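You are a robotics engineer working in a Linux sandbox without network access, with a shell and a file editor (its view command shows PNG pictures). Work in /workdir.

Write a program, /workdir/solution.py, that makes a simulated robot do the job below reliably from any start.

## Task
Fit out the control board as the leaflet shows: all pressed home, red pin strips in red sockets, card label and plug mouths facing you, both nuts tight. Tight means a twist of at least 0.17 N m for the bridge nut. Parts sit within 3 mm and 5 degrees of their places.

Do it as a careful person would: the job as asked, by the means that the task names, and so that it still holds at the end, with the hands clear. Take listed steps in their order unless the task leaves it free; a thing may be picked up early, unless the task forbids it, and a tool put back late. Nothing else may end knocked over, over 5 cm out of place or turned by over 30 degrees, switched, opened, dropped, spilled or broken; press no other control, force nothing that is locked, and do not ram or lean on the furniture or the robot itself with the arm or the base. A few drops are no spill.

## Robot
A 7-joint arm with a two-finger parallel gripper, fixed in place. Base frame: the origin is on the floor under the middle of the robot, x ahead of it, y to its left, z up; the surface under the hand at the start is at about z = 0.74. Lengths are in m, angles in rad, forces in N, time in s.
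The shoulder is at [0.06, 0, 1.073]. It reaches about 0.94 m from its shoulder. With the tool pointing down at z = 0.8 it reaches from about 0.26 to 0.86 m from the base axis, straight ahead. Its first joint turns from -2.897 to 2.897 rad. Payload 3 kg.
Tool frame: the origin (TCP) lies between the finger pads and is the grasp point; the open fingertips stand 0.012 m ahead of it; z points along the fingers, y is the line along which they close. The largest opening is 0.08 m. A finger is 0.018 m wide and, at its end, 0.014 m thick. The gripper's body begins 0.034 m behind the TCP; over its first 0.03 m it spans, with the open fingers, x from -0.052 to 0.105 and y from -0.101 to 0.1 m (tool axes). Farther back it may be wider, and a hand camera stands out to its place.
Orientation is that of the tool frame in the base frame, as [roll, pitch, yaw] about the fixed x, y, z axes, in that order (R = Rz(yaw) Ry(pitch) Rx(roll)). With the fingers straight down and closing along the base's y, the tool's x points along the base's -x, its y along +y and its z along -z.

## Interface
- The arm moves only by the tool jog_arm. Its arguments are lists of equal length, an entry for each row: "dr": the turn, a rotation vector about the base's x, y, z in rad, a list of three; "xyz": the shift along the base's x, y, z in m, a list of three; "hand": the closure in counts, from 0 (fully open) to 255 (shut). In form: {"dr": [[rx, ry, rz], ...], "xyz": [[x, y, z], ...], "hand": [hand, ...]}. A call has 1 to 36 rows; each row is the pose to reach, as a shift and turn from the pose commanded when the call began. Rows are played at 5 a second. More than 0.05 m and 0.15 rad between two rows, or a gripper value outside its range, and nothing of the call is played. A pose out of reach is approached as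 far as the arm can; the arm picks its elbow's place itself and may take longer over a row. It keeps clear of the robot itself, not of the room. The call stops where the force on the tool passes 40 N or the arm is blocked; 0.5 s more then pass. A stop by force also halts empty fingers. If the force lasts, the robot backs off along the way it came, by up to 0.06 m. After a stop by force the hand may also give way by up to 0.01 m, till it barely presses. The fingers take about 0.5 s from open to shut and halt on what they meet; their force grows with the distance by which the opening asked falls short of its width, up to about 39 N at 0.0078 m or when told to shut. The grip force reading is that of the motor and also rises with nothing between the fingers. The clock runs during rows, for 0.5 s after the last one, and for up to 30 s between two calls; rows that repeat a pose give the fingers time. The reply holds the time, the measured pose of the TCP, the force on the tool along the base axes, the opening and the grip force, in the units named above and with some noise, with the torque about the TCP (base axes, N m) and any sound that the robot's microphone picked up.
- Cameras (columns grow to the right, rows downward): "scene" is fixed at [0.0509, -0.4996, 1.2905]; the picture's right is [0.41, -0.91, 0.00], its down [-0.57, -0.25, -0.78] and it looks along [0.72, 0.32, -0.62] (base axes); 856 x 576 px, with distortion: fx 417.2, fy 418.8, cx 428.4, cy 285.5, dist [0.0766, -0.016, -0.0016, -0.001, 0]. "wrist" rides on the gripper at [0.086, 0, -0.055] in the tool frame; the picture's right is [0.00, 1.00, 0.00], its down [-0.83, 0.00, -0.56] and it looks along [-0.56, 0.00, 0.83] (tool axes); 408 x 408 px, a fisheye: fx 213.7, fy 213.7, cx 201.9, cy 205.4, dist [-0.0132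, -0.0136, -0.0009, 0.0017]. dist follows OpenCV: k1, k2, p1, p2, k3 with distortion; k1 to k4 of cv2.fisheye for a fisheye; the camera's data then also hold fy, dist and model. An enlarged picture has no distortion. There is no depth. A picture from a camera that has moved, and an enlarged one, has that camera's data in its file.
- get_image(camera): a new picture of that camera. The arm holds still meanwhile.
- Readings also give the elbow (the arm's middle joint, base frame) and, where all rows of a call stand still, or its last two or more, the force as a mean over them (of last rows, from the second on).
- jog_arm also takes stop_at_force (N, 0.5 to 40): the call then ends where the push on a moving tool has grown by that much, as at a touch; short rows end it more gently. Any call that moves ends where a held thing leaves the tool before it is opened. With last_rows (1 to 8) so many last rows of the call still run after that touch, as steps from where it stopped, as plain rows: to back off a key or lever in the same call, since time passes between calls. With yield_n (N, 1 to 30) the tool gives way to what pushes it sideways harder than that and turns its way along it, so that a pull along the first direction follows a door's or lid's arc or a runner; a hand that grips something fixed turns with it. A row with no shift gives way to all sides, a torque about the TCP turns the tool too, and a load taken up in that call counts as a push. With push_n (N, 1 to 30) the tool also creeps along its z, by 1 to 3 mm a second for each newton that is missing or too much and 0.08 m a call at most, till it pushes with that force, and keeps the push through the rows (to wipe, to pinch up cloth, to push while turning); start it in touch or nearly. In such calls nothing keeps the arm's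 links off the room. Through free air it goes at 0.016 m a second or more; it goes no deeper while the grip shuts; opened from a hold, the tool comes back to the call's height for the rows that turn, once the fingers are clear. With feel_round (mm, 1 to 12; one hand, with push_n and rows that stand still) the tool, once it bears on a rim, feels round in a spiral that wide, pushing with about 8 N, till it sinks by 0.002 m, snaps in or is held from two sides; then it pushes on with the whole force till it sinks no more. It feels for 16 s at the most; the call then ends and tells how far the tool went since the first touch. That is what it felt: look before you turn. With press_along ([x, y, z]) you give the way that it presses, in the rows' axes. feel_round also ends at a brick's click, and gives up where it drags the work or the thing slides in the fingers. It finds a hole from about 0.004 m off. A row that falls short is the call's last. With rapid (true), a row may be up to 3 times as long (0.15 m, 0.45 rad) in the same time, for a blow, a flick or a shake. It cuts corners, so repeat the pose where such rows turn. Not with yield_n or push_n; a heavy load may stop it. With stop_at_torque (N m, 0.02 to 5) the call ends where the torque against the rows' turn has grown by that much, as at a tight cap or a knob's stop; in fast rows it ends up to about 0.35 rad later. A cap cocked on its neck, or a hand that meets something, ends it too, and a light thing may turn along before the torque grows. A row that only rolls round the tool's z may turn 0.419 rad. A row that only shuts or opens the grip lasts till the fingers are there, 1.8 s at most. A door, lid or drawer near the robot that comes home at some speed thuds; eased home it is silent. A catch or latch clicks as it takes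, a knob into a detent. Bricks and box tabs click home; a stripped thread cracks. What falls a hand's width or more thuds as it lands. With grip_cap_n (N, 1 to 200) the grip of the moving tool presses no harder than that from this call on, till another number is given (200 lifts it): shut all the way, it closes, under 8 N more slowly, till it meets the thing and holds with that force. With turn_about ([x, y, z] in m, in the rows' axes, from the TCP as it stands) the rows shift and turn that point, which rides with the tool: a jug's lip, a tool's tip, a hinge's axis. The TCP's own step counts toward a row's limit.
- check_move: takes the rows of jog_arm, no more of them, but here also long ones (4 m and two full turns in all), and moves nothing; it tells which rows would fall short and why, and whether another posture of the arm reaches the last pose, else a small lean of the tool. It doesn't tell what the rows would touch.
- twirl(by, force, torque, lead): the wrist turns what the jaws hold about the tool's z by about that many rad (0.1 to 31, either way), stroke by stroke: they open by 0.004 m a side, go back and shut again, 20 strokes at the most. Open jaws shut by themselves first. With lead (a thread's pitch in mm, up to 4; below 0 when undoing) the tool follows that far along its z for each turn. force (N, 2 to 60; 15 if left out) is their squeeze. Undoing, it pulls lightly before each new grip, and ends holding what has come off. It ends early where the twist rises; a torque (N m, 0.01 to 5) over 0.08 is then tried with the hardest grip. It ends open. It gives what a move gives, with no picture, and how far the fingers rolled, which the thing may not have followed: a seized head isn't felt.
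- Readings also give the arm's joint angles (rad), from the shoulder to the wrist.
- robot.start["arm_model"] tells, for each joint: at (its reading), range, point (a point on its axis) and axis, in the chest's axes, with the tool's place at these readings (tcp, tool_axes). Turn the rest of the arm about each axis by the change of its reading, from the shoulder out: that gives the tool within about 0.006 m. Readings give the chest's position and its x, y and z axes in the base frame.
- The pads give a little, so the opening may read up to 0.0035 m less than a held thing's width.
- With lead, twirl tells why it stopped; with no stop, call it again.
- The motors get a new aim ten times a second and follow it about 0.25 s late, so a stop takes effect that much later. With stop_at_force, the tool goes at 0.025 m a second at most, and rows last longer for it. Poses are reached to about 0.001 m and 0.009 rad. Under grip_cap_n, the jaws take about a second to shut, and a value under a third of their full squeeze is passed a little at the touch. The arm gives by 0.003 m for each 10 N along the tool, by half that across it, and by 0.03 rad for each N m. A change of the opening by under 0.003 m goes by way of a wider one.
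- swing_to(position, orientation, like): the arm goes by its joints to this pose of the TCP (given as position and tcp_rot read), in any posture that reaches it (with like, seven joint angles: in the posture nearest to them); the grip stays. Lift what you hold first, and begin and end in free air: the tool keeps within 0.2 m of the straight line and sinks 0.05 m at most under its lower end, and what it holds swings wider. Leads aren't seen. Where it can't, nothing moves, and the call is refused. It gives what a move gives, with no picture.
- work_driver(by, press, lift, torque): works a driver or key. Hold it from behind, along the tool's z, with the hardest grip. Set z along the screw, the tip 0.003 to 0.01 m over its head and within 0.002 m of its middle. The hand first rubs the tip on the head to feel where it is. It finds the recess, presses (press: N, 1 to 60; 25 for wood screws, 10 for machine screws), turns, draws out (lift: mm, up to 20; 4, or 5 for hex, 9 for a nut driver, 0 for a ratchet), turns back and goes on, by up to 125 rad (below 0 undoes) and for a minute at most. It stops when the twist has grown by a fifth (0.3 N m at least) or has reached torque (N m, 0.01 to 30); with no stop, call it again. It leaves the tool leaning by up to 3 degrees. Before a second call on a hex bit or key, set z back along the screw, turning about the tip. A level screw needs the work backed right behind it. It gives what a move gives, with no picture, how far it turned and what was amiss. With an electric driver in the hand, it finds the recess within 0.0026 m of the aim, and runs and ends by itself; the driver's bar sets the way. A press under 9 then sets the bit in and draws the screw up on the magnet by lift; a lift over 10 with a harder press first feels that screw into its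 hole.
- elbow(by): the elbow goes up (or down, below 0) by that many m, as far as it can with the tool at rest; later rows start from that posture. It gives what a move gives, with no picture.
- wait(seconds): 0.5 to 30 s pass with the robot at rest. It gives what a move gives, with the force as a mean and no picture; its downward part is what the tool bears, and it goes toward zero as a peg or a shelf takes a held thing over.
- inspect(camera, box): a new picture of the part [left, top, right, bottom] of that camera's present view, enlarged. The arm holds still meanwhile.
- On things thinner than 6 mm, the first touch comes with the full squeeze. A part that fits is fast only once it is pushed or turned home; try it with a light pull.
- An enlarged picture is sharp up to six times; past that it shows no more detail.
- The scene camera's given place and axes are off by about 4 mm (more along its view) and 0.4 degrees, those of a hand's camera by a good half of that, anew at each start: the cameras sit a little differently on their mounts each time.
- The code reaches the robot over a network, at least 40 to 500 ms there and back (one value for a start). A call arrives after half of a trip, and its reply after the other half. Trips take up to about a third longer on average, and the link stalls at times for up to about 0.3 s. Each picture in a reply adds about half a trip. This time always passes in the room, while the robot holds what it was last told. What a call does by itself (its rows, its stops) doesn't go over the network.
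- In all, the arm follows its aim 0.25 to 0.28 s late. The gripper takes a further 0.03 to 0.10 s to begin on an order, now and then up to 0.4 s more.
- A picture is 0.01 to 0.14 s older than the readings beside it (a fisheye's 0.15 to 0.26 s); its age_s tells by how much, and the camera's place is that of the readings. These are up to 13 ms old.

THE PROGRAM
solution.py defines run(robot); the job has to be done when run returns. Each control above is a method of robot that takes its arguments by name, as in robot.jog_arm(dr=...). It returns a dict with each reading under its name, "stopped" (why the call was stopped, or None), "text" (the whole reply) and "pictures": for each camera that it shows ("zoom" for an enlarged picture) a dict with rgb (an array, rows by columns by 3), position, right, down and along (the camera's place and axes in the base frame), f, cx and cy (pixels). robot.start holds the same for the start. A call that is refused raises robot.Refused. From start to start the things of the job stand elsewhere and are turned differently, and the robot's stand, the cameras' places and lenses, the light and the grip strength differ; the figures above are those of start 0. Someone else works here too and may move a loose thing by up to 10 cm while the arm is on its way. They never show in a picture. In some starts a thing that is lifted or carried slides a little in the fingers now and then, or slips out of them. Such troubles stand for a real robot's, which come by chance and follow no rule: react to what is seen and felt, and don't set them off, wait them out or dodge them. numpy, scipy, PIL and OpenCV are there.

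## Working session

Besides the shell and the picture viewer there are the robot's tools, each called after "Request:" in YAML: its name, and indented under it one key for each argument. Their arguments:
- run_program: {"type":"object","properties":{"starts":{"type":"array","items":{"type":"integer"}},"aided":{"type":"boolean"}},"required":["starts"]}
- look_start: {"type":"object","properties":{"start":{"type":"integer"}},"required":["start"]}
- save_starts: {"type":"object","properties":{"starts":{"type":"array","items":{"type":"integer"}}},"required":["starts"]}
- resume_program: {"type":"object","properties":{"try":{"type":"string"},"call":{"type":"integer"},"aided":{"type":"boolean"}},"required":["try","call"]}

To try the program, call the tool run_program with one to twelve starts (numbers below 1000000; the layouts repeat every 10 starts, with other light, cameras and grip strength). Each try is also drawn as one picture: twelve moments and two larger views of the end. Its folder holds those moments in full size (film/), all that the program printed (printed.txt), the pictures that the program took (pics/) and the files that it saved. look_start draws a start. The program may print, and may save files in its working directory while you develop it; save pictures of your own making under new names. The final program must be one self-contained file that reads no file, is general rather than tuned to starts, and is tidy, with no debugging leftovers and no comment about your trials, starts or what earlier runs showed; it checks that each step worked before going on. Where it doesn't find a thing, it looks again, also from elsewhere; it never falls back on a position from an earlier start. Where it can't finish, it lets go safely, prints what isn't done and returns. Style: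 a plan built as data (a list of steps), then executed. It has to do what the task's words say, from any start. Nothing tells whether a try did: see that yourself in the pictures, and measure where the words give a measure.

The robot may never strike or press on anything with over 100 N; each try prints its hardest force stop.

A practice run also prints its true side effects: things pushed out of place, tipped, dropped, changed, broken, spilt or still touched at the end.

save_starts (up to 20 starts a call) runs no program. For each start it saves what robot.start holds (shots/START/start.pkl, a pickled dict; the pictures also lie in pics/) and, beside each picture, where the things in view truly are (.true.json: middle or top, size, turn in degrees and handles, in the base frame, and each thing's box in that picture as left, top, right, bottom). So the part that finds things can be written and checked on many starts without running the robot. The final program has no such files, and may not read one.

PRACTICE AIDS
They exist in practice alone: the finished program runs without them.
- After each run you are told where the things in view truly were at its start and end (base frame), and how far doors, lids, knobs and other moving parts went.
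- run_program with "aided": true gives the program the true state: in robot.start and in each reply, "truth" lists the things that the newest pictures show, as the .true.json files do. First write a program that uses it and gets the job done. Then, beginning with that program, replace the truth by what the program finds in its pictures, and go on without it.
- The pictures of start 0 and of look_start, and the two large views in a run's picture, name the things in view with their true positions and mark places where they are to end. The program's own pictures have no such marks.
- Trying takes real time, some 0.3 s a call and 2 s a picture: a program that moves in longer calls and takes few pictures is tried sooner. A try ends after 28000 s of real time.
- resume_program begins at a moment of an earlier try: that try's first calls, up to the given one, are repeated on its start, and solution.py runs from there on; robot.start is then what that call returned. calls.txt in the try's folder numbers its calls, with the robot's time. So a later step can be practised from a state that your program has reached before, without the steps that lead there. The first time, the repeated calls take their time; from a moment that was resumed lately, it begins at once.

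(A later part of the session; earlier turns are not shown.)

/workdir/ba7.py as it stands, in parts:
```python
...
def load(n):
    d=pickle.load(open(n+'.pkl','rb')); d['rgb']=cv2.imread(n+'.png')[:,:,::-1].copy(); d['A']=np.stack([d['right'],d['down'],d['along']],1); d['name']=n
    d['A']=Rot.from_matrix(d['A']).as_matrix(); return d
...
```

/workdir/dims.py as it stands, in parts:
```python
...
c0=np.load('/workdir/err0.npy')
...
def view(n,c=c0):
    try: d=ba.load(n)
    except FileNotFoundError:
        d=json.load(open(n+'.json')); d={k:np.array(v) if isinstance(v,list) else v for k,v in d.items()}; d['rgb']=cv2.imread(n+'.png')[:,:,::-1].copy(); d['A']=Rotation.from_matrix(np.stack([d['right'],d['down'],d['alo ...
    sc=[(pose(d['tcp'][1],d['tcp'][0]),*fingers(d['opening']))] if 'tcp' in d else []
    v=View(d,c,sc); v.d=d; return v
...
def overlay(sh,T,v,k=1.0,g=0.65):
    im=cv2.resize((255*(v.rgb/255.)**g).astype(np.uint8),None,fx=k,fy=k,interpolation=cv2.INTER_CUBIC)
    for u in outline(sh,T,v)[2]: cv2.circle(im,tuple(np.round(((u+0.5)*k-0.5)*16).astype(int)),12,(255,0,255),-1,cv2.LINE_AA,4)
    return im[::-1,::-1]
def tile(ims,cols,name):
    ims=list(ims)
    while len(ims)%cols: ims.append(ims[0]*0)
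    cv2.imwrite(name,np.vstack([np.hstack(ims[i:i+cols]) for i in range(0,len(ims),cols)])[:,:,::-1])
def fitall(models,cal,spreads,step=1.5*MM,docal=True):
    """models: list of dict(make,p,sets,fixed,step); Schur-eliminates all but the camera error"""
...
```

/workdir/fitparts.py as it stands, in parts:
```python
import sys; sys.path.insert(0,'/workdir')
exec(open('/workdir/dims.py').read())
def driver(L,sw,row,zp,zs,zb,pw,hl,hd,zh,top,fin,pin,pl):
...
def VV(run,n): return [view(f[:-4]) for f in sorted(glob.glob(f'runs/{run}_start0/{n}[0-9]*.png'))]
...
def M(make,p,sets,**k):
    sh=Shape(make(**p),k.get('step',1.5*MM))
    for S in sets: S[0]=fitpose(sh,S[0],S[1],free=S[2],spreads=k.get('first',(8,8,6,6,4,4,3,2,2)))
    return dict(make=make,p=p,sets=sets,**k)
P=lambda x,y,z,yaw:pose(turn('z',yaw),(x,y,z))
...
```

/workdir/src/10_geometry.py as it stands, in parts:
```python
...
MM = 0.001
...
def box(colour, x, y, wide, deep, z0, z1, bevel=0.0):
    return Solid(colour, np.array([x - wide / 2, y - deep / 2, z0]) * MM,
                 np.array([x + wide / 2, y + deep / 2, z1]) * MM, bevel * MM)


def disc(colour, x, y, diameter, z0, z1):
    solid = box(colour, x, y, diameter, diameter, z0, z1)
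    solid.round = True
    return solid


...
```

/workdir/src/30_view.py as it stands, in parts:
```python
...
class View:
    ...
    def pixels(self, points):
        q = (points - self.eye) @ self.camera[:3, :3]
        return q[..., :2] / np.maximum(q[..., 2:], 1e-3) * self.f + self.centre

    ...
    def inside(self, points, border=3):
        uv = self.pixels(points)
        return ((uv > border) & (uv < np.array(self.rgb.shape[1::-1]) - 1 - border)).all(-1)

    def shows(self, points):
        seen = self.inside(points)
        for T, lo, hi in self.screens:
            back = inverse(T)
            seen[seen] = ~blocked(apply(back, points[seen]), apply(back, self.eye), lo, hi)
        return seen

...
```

View /tmp/a.png

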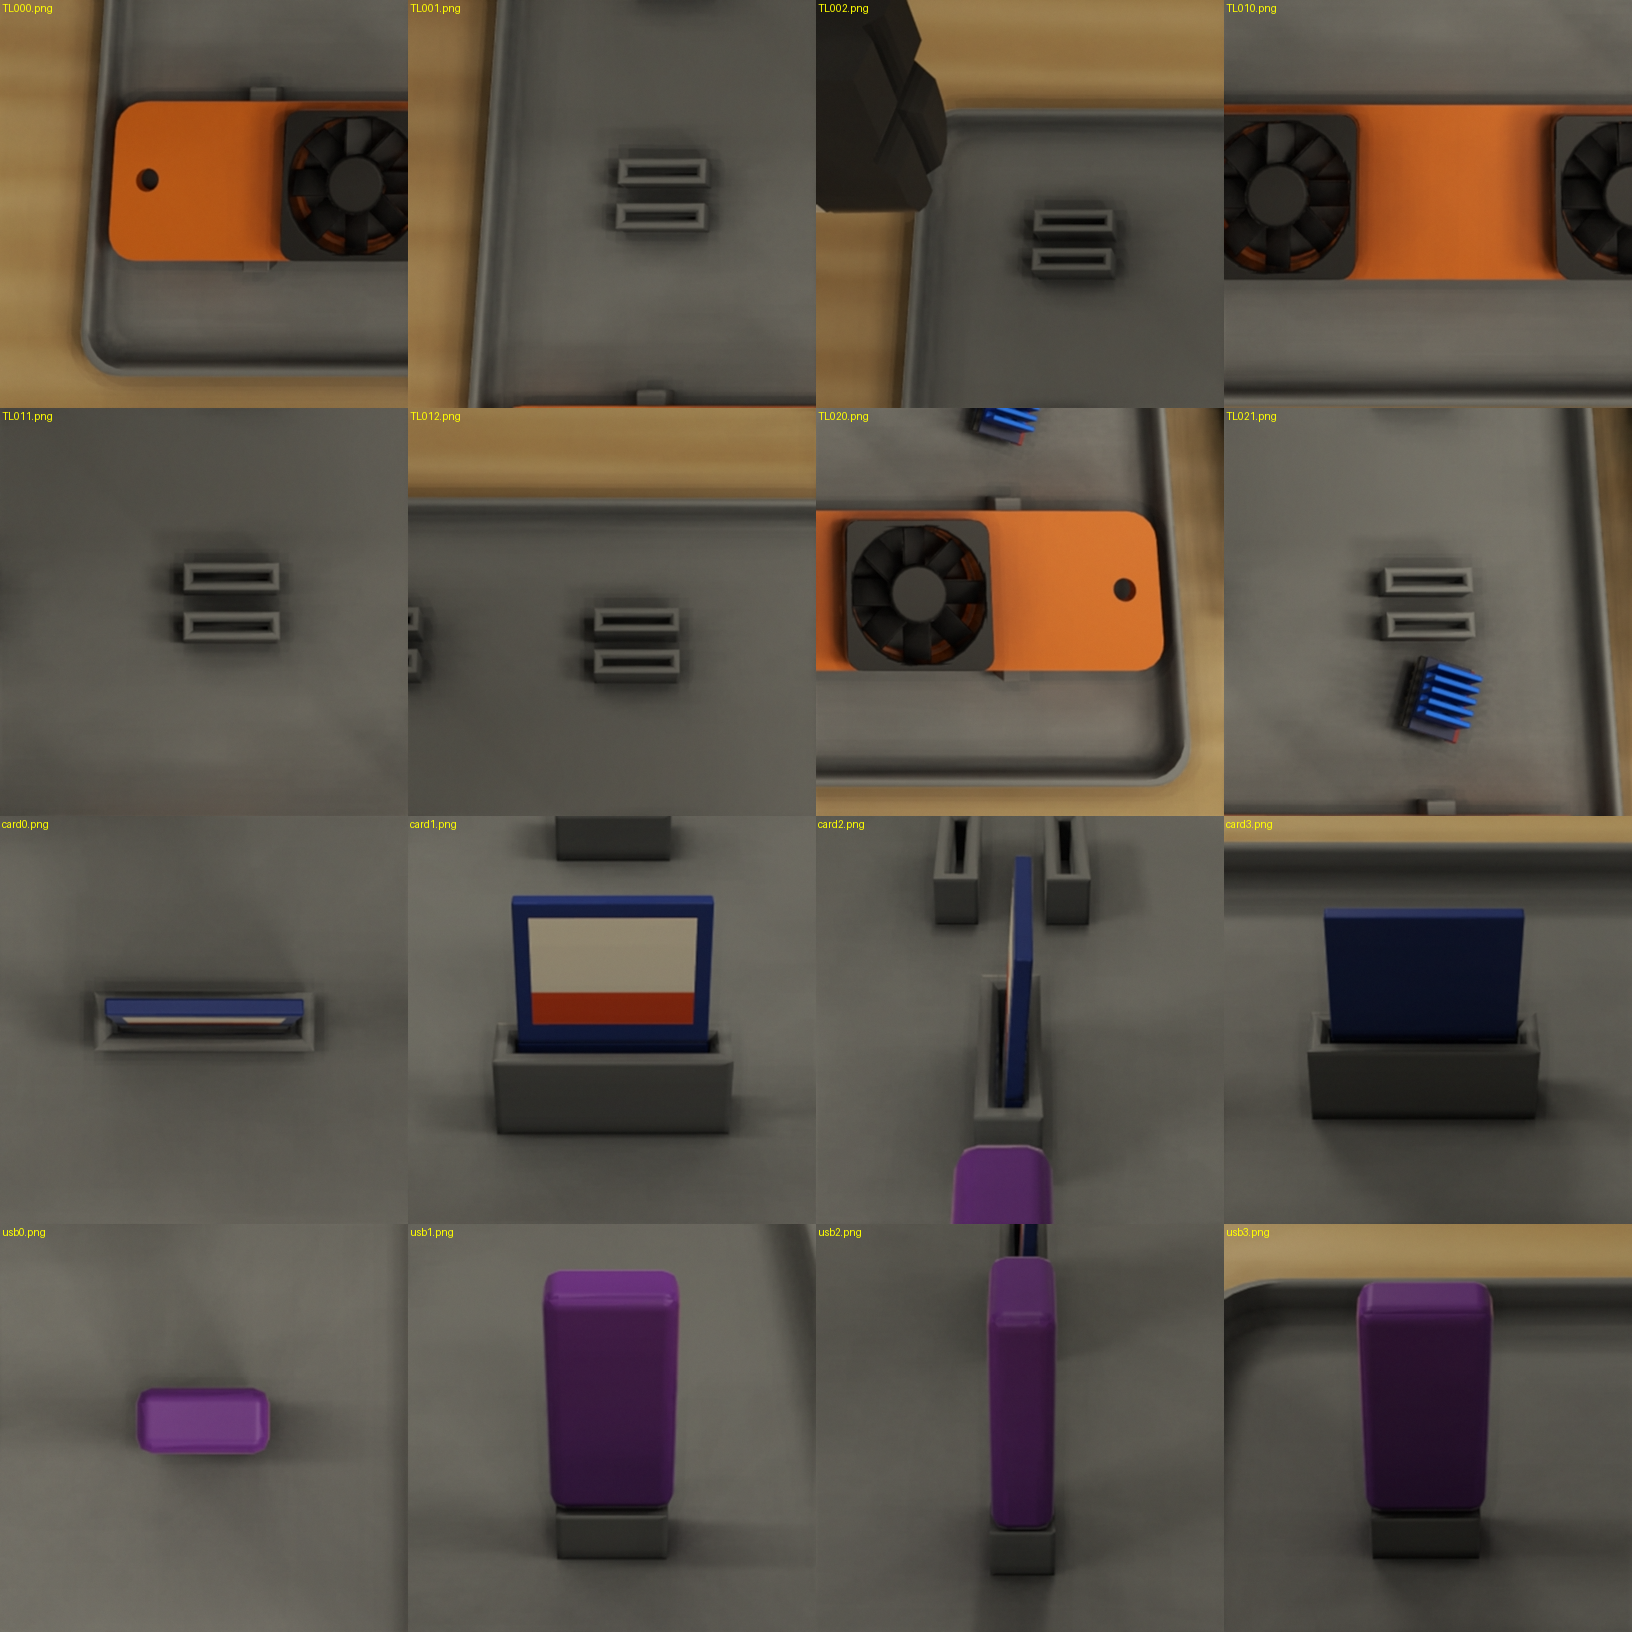

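```bash
cd /workdir && cat > /tmp/ft.py <<'E'
exec(open('/workdir/fitparts.py').read().split("if __name__")[0])
def collar(x,y,l,w,top,il,iw,fl=4): return [box('grey',x,y,l,w,fl,top),box('black',x,y,l-il,w-iw,top,top)]
def rim(S,t,top,fl=4):
    return [box('grey',0,0,S-16,S-16,0,fl)][:0]+[box('grey',0,s*(S-t)/2,S-20,t,0,top,1) for s in(-1,1)]+[box('grey',s*(S-t)/2,0,t,S-20,0,top,1) for s in(-1,1)]
def right(S,t,rt,fl,fw,gl,gw,top,rl,rw,wl,ww,il,iw,fy,gy,ry,fx,gx):
    s=rim(S,t,rt)
    for x in(-90,-30,30): s+=collar(x+fx,fy,fl,fw,top,il,iw)+collar(x+gx,gy,gl,gw,top,il,iw)
    for k in(-1,1): s+=collar(-90,ry+4.5*k,rl,rw,top,il,iw)+collar(-30,ry+9*k,wl,ww,top,il,iw)
    return s
def left(S,t,rt,l,w,top,il,iw,y0,y1,px):
    s=rim(S,t,rt)
    for x in(-px,0,px):
        for y in(y0,y1):
            for k in(-1,1): s+=collar(x,y+6.35*k,l,w,top,il,iw)
    return s
def bridge(L,W,t,fx,fw,fz,hx,hd,rd,hub):
    s=[box('orange',0,0,L-16,W,0,t)]+[box('orange',k*(L/2-4),0,8,W-16,0,t) for k in(-1,1)]
    for k in(-1,1): s+=[box('black',fx*k,0,fw,fw,t,fz),disc('black',hx*k,0,hd,t,t),disc('black',fx*k,0,rd,fz,fz)]
    return s
def stick(L,W,z0,top): return [box('purple',0,0,L,W,z0,top,1.6)]
def cardh(L,W,top,il,iw): return collar(0,0,L,W,top,il,iw)
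models=[M(right,dict(S=250,t=3,rt=10,fl=20.5,fw=6.8,gl=20.5,gw=13,top=12.5,rl=21,rw=6.8,wl=24.5,ww=6.8,il=4,iw=4,fy=80,gy=5,ry=-70,fx=0,gx=0),[[P(.651,-.2864,.74,-90),VV('007','TR'),F]],step=2.5*MM,first=(3,2,2),k=.7),
 M(left,dict(S=250,t=3,rt=10,l=24.5,w=6.8,top=12.5,il=4,iw=4,y0=80,y1=10,px=75),[[P(.651,.2833,.74,-90),VV('007','TL'),F]],step=2.5*MM,first=(3,2,2),k=.7),
 M(bridge,dict(L=232,W=44,t=3,fx=51.5,fw=40,fz=14,hx=106,hd=6.5,rd=38,hub=15),[[P(.5809,.2829,.7545,-90.15),VV('007','TL'),F]],step=2.5*MM,fixed=('hub',),first=(3,2,2)),
 M(cardh,dict(L=30,W=8,top=16,il=4,iw=4),[[P(.581,-.3164,.74,-90),VV('006','card'),F]],first=(8,6,4,3,2,2),k=1.5),
 M(stick,dict(L=16,W=8,z0=13,top=45),[[P(.581,-.3744,.74,-90),VV('006','usb'),F]],first=(8,6,4,3,2,2),k=1.5),
]
cal=c0.copy(); fitall(models,cal,(3,2.5,2,2,2,1.5,1.5,1.5,1.5,1.2,1.2,1.2),docal=False)
ims=[overlay(m['shape'],m['sets'][0][0],m['sets'][0][1][i],1) for m,I in zip(models,((0,1,2,14),(1,13),(0,9),(1,2),(1,2))) for i in I]
tile(ims,4,'/tmp/a.png')
E
python3 /tmp/ft.py
```

```text
right 0.51 {'S': 247.63, 't': 2.31, 'rt': 12.23, 'fl': 20.09, 'fw': 6.76, 'gl': 19.74, 'gw': 12.85, 'top': 12.95, 'rl': 23.9, 'rw': 7.11, 'wl': 24.07, 'ww': 6.93, 'il': 4.41, 'iw': 4.46, 'fy': 80.15, 'gy': 5.1, 'ry': -70.05, 'fx': -0.05, 'gx': -0.0}
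   [ 0.6507 -0.2867  0.74  ] [  0.    0.  -90.1]
left 0.48 {'S': 248.8, 't': 1.8, 'rt': 11.68, 'l': 23.76, 'w': 6.87, 'top': 12.25, 'il': 4.06, 'iw': 4.38, 'y0': 79.89, 'y1': 9.67, 'px': 75.2}
   [0.6514 0.2833 0.74  ] [  0.     0.   -90.15]
bridge 0.7 {'L': 233.19, 'W': 44.44, 't': 3.39, 'fx': 51.13, 'fw': 39.7, 'fz': 14.21, 'hx': 106.41, 'hd': 6.13, 'rd': 39.06, 'hub': 15.0}
   [0.5809 0.2829 0.7545] [  0.     0.   -90.13]
cardh 1.55 {'L': 30.03, 'W': 6.17, 'top': 17.03, 'il': 3.37, 'iw': 1.77}
   [ 0.5814 -0.3164  0.74  ] [  0.     0.   -91.11]
stick 1.65 {'L': 15.72, 'W': 7.89, 'z0': 11.68, 'top': 44.08}
   [ 0.5812 -0.3745  0.74  ] [  0.     0.   -91.22]
cal [ 2.4  -0.28  0.08  0.05  0.56  0.86  1.06]
```

View /tmp/a.png

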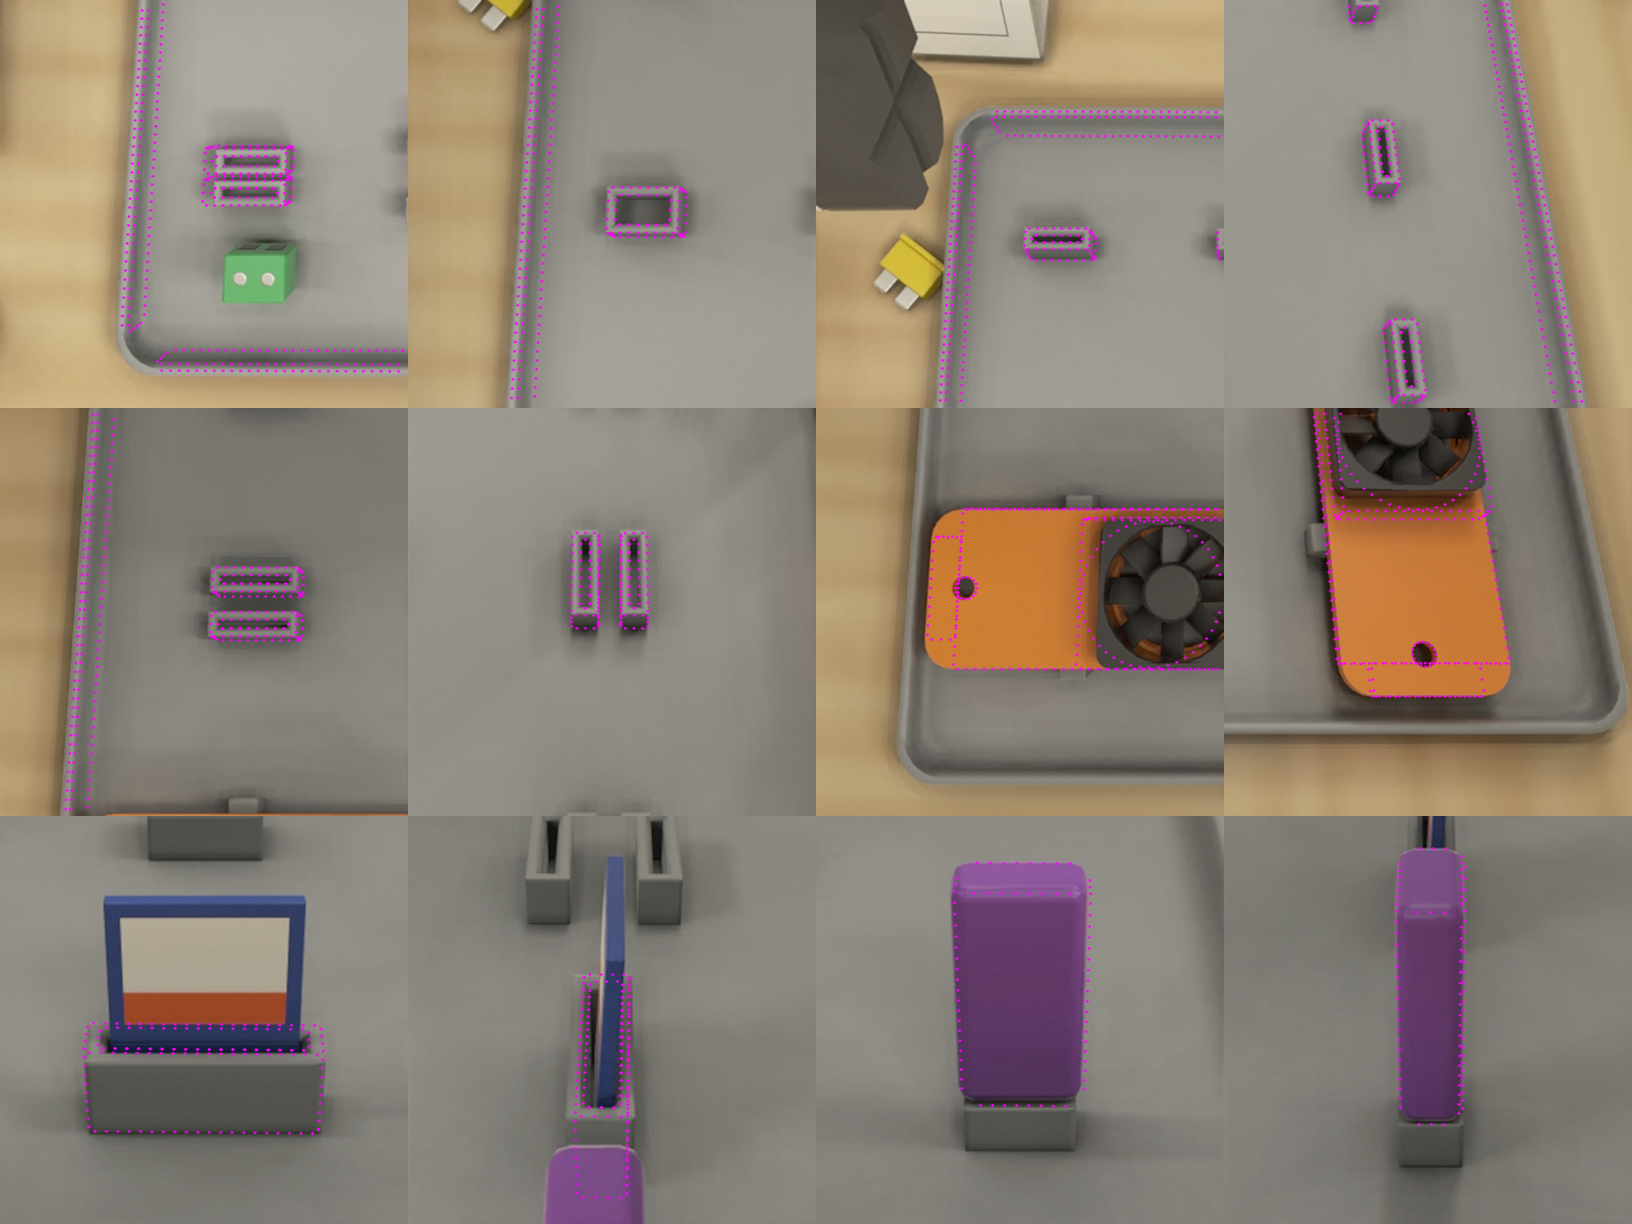

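```bash
cd /workdir && cat > /tmp/ft2.py <<'E'
exec(open('/tmp/ft.py').read().split("models=[")[0])
def bridge(L,W,t,fx,fw,fz,hx,hd,rd,hub):
    s=[box('orange',0,0,L,W,0,t)]
    for k in(-1,1): s+=[box('black',fx*k,0,fw,fw,t,fz),disc('black',hx*k,0,hd,t,t),disc('black',fx*k,0,rd,fz,fz),disc('black',fx*k,0,hub,fz,fz)]
    return s
def plug(L,W,zt,top,tl,tw,sx,sd,mx,mw,m0,m1):
    return [box('green',0,0,L,W,zt,top,0.8),box('green',0,0,tl,tw,0,zt,0.5)]+[disc('silver',s*sx,0,sd,top,top+.35) for s in(-1,1)]+[box('black',s*mx,-W/2-.05,mw,.1,m0,m1) for s in(-1,1)]
models=[M(bridge,dict(L=232,W=44,t=3,fx=45,fw=40,fz=14,hx=106,hd=6.5,rd=38,hub=15),[[P(.5809,.2829,.7545,-90.15),VV('007','TL'),F]],step=2.5*MM,first=(3,2,2)),
M(plug,dict(L=16.6,W=13,zt=8,top=23,tl=14,tw=7,sx=3.8,sd=3.35,mx=3.8,mw=5,m0=11.5,m1=17.5),[[P(.556,-.205,.7445,89),VV('005','plug'),G]],k=1.5)]
cal=c0.copy(); fitall(models,cal,(3,2.5,2,2,2,1.5,1.5,1.5,1.5,1.2,1.2,1.2),docal=False)
ims=[overlay(m['shape'],m['sets'][0][0],m['sets'][0][1][i],.8) for m,I in zip(models,((0,9),(0,1,2,3))) for i in I]
ims+=[cv2.resize(cv2.imread(f'runs/014_start0/{n}.png')[::-1,::-1,::-1],ims[0].shape[:2]) for n in('usb_held','card_held','fuse_held','hold_over')]
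tile(ims,5,'/tmp/a.png')
for s in range(10):
    T=[view(f[:-4]) for f in sorted(glob.glob(f'runs/008_start{s}/S[0-9][0-9][0-9].png'))]
    out=[]
    for pts in ([(.36,-.3),(.36,0),(.36,.3),(.9,.5),(.9,-.45)],[(.69,-.27),(.62,-.3),(.69,.3)]):
        c=[]
        for p in pts:
            for v in T:
                q=np.array([[*p,.74]])
                if v.inside(q,12)[0]: u=v.pixels(q)[0].astype(int); c.append(np.median(v.rgb[u[1]-10:u[1]+10,u[0]-10:u[0]+10].reshape(-1,3),0))
        c=np.array(c); r=np.log(c[:,[0,2]]/c[:,1:2]); out.append((np.median(r,0),r.std(0),c[:,1].min(),c[:,1].max()))
    print(s,*[np.round(np.r_[o],2).tolist() for o in out],np.round(out[0][0]-out[1][0],2))
E
python3 /tmp/ft2.py
```

```text
bridge 0.62 {'L': 232.03, 'W': 44.16, 't': 4.34, 'fx': 44.95, 'fw': 39.58, 'fz': 14.47, 'hx': 105.98, 'hd': 6.22, 'rd': 37.57, 'hub': 14.88}
   [0.581  0.2835 0.7545] [  0.     0.   -90.13]
plug 1.27 {'L': 16.7, 'W': 13.04, 'zt': 8.11, 'top': 23.02, 'tl': 14.1, 'tw': 7.02, 'sx': 3.81, 'sd': 3.35, 'mx': 3.44, 'mw': 4.61, 'm0': 13.68, 'm1': 18.72}
   [ 0.5561 -0.2045  0.7442] [ 0.    0.   89.36]
cal [ 2.4  -0.28  0.08  0.05  0.56  0.86  1.06]
0 [0.25, -0.51, 0.01, 0.02, 84.0, 126.0] [0.03, -0.09, 0.01, 0.01, 64.0, 95.0] [ 0.22 -0.41]
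1 [0.17, -0.39, 0.01, 0.02, 79.0, 122.0] [-0.05, 0.01, 0.0, 0.01, 67.0, 89.0] [ 0.23 -0.41]
2 [0.17, -0.36, 0.02, 0.03, 77.0, 137.0] [-0.06, 0.04, 0.01, 0.01, 67.0, 91.0] [ 0.23 -0.4 ]
3 [0.19, -0.42, 0.01, 0.03, 80.0, 142.0] [-0.03, -0.01, 0.0, 0.01, 72.0, 111.0] [ 0.22 -0.41]
4 [0.23, -0.41, 0.02, 0.03, 70.0, 113.0] [0.01, -0.01, 0.18, 0.37, 22.0, 83.0] [ 0.22 -0.41]
5 [0.19, -0.3, 0.02, 0.03, 77.0, 126.0] [-0.05, 0.09, 0.0, 0.01, 69.0, 90.0] [ 0.23 -0.39]
6 [0.3, -0.46, 0.01, 0.03, 80.0, 112.0] [0.07, -0.05, 0.01, 0.01, 67.0, 93.0] [ 0.22 -0.41]
7 [0.24, -0.42, 0.03, 0.03, 84.0, 142.0] [0.04, -0.02, 0.0, 0.0, 66.0, 112.0] [ 0.2 -0.4]
8 [0.18, -0.41, 0.03, 0.04, 117.0, 162.0] [-0.02, -0.03, 0.01, 0.02, 72.0, 116.0] [ 0.2  -0.38]
9 [0.2, -0.41, 0.03, 0.03, 80.0, 140.0] [-0.02, -0.01, 0.05, 0.37, 72.0, 109.0] [ 0.23 -0.4 ]
```

View /tmp/a.png

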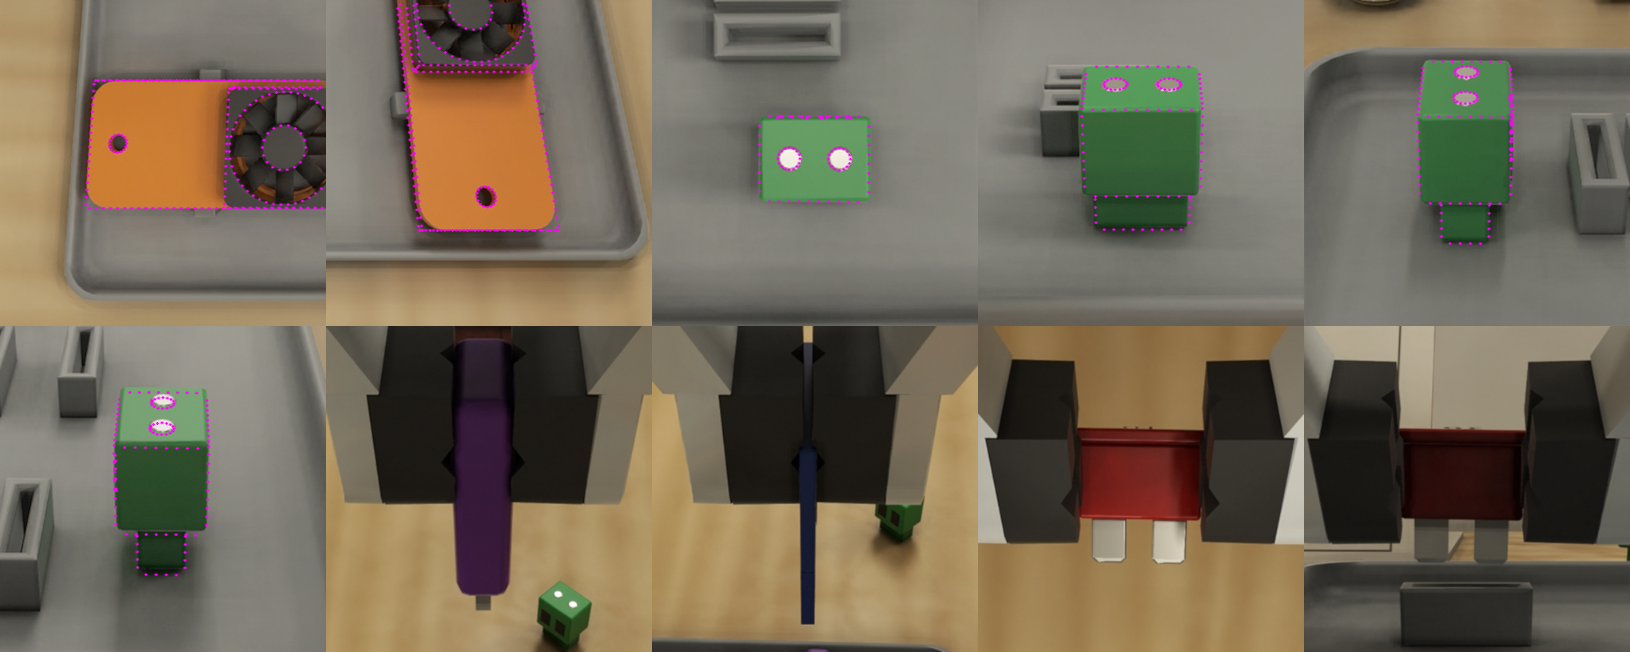

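```bash
cd /workdir && cat > /tmp/col.py <<'E'
exec(open('/workdir/dims.py').read())
allT={}
for s in range(10):
    th=[]
    for f in sorted(glob.glob(f'runs/008_start{s}/*.pkl')):
        for t in pickle.load(open(f,'rb'))['truth'] or []:
            if not any(t['name']==u['name'] and np.linalg.norm(np.subtract(t['centre'],u['centre']))<.012 for u in th): th.append(t)
    allT[s]=th; print(s,len(th),end='; ')
pickle.dump(allT,open('truth.pkl','wb'))
H={}
for s in range(10):
    T=[view(f[:-4]) for f in sorted(glob.glob(f'runs/008_start{s}/S[0-9][0-9][0-9].png'))]
    px=np.concatenate([v.rgb[::8,::8].reshape(-1,3) for v in T]).astype(float)+6; r=np.log(px[:,[0,2]]/px[:,1:2]); m=(r[:,0]-r[:,1]>.35)&(r[:,0]-r[:,1]<1)
    off=np.median(r[m],0)-[.21,-.38]
    for v in T:
        L=np.log(cv2.GaussianBlur(v.rgb.astype(np.float32),(0,0),.7)+6); ab=L[...,[0,2]]-L[...,1:2]-off
        for t in allT[s]:
            q=np.array([t['centre']])
            if v.shows(q)[0] and v.inside(q,20)[0]:
                u=v.pixels(q)[0].astype(int); h=int(v.f/np.linalg.norm(q-v.eye)*(.008 if max(t['size'])<.1 else .07))
                H.setdefault(t['name'],[]).append(ab[max(0,u[1]-h):u[1]+h,max(0,u[0]-h):u[0]+h].reshape(-1,2))
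ims=[]
for n,x in H.items():
    x=np.concatenate(x); h=np.histogram2d(-x[:,1],x[:,0],300,[[-1.5,1.5],[-1.2,1.8]])[0]; im=cv2.applyColorMap((255*np.log1p(h)/np.log1p(h.max())).astype(np.uint8),cv2.COLORMAP_INFERNO)[...,::-1].copy()
    for g in range(0,300,50): im[g,::3]=90; im[::3,(g+20)]=90
    im[150,::2]=200; im[::2,120]=200; cv2.putText(im,n[:24],(2,12),0,.45,(255,255,255)); ims.append(im)
tile(ims,5,'/tmp/a.png')
E
python3 /tmp/col.py
```

```text
0 16; 1 16; 2 16; 3 17; 4 16; 5 16; 6 16; 7 16; 8 16; 9 16; 
```

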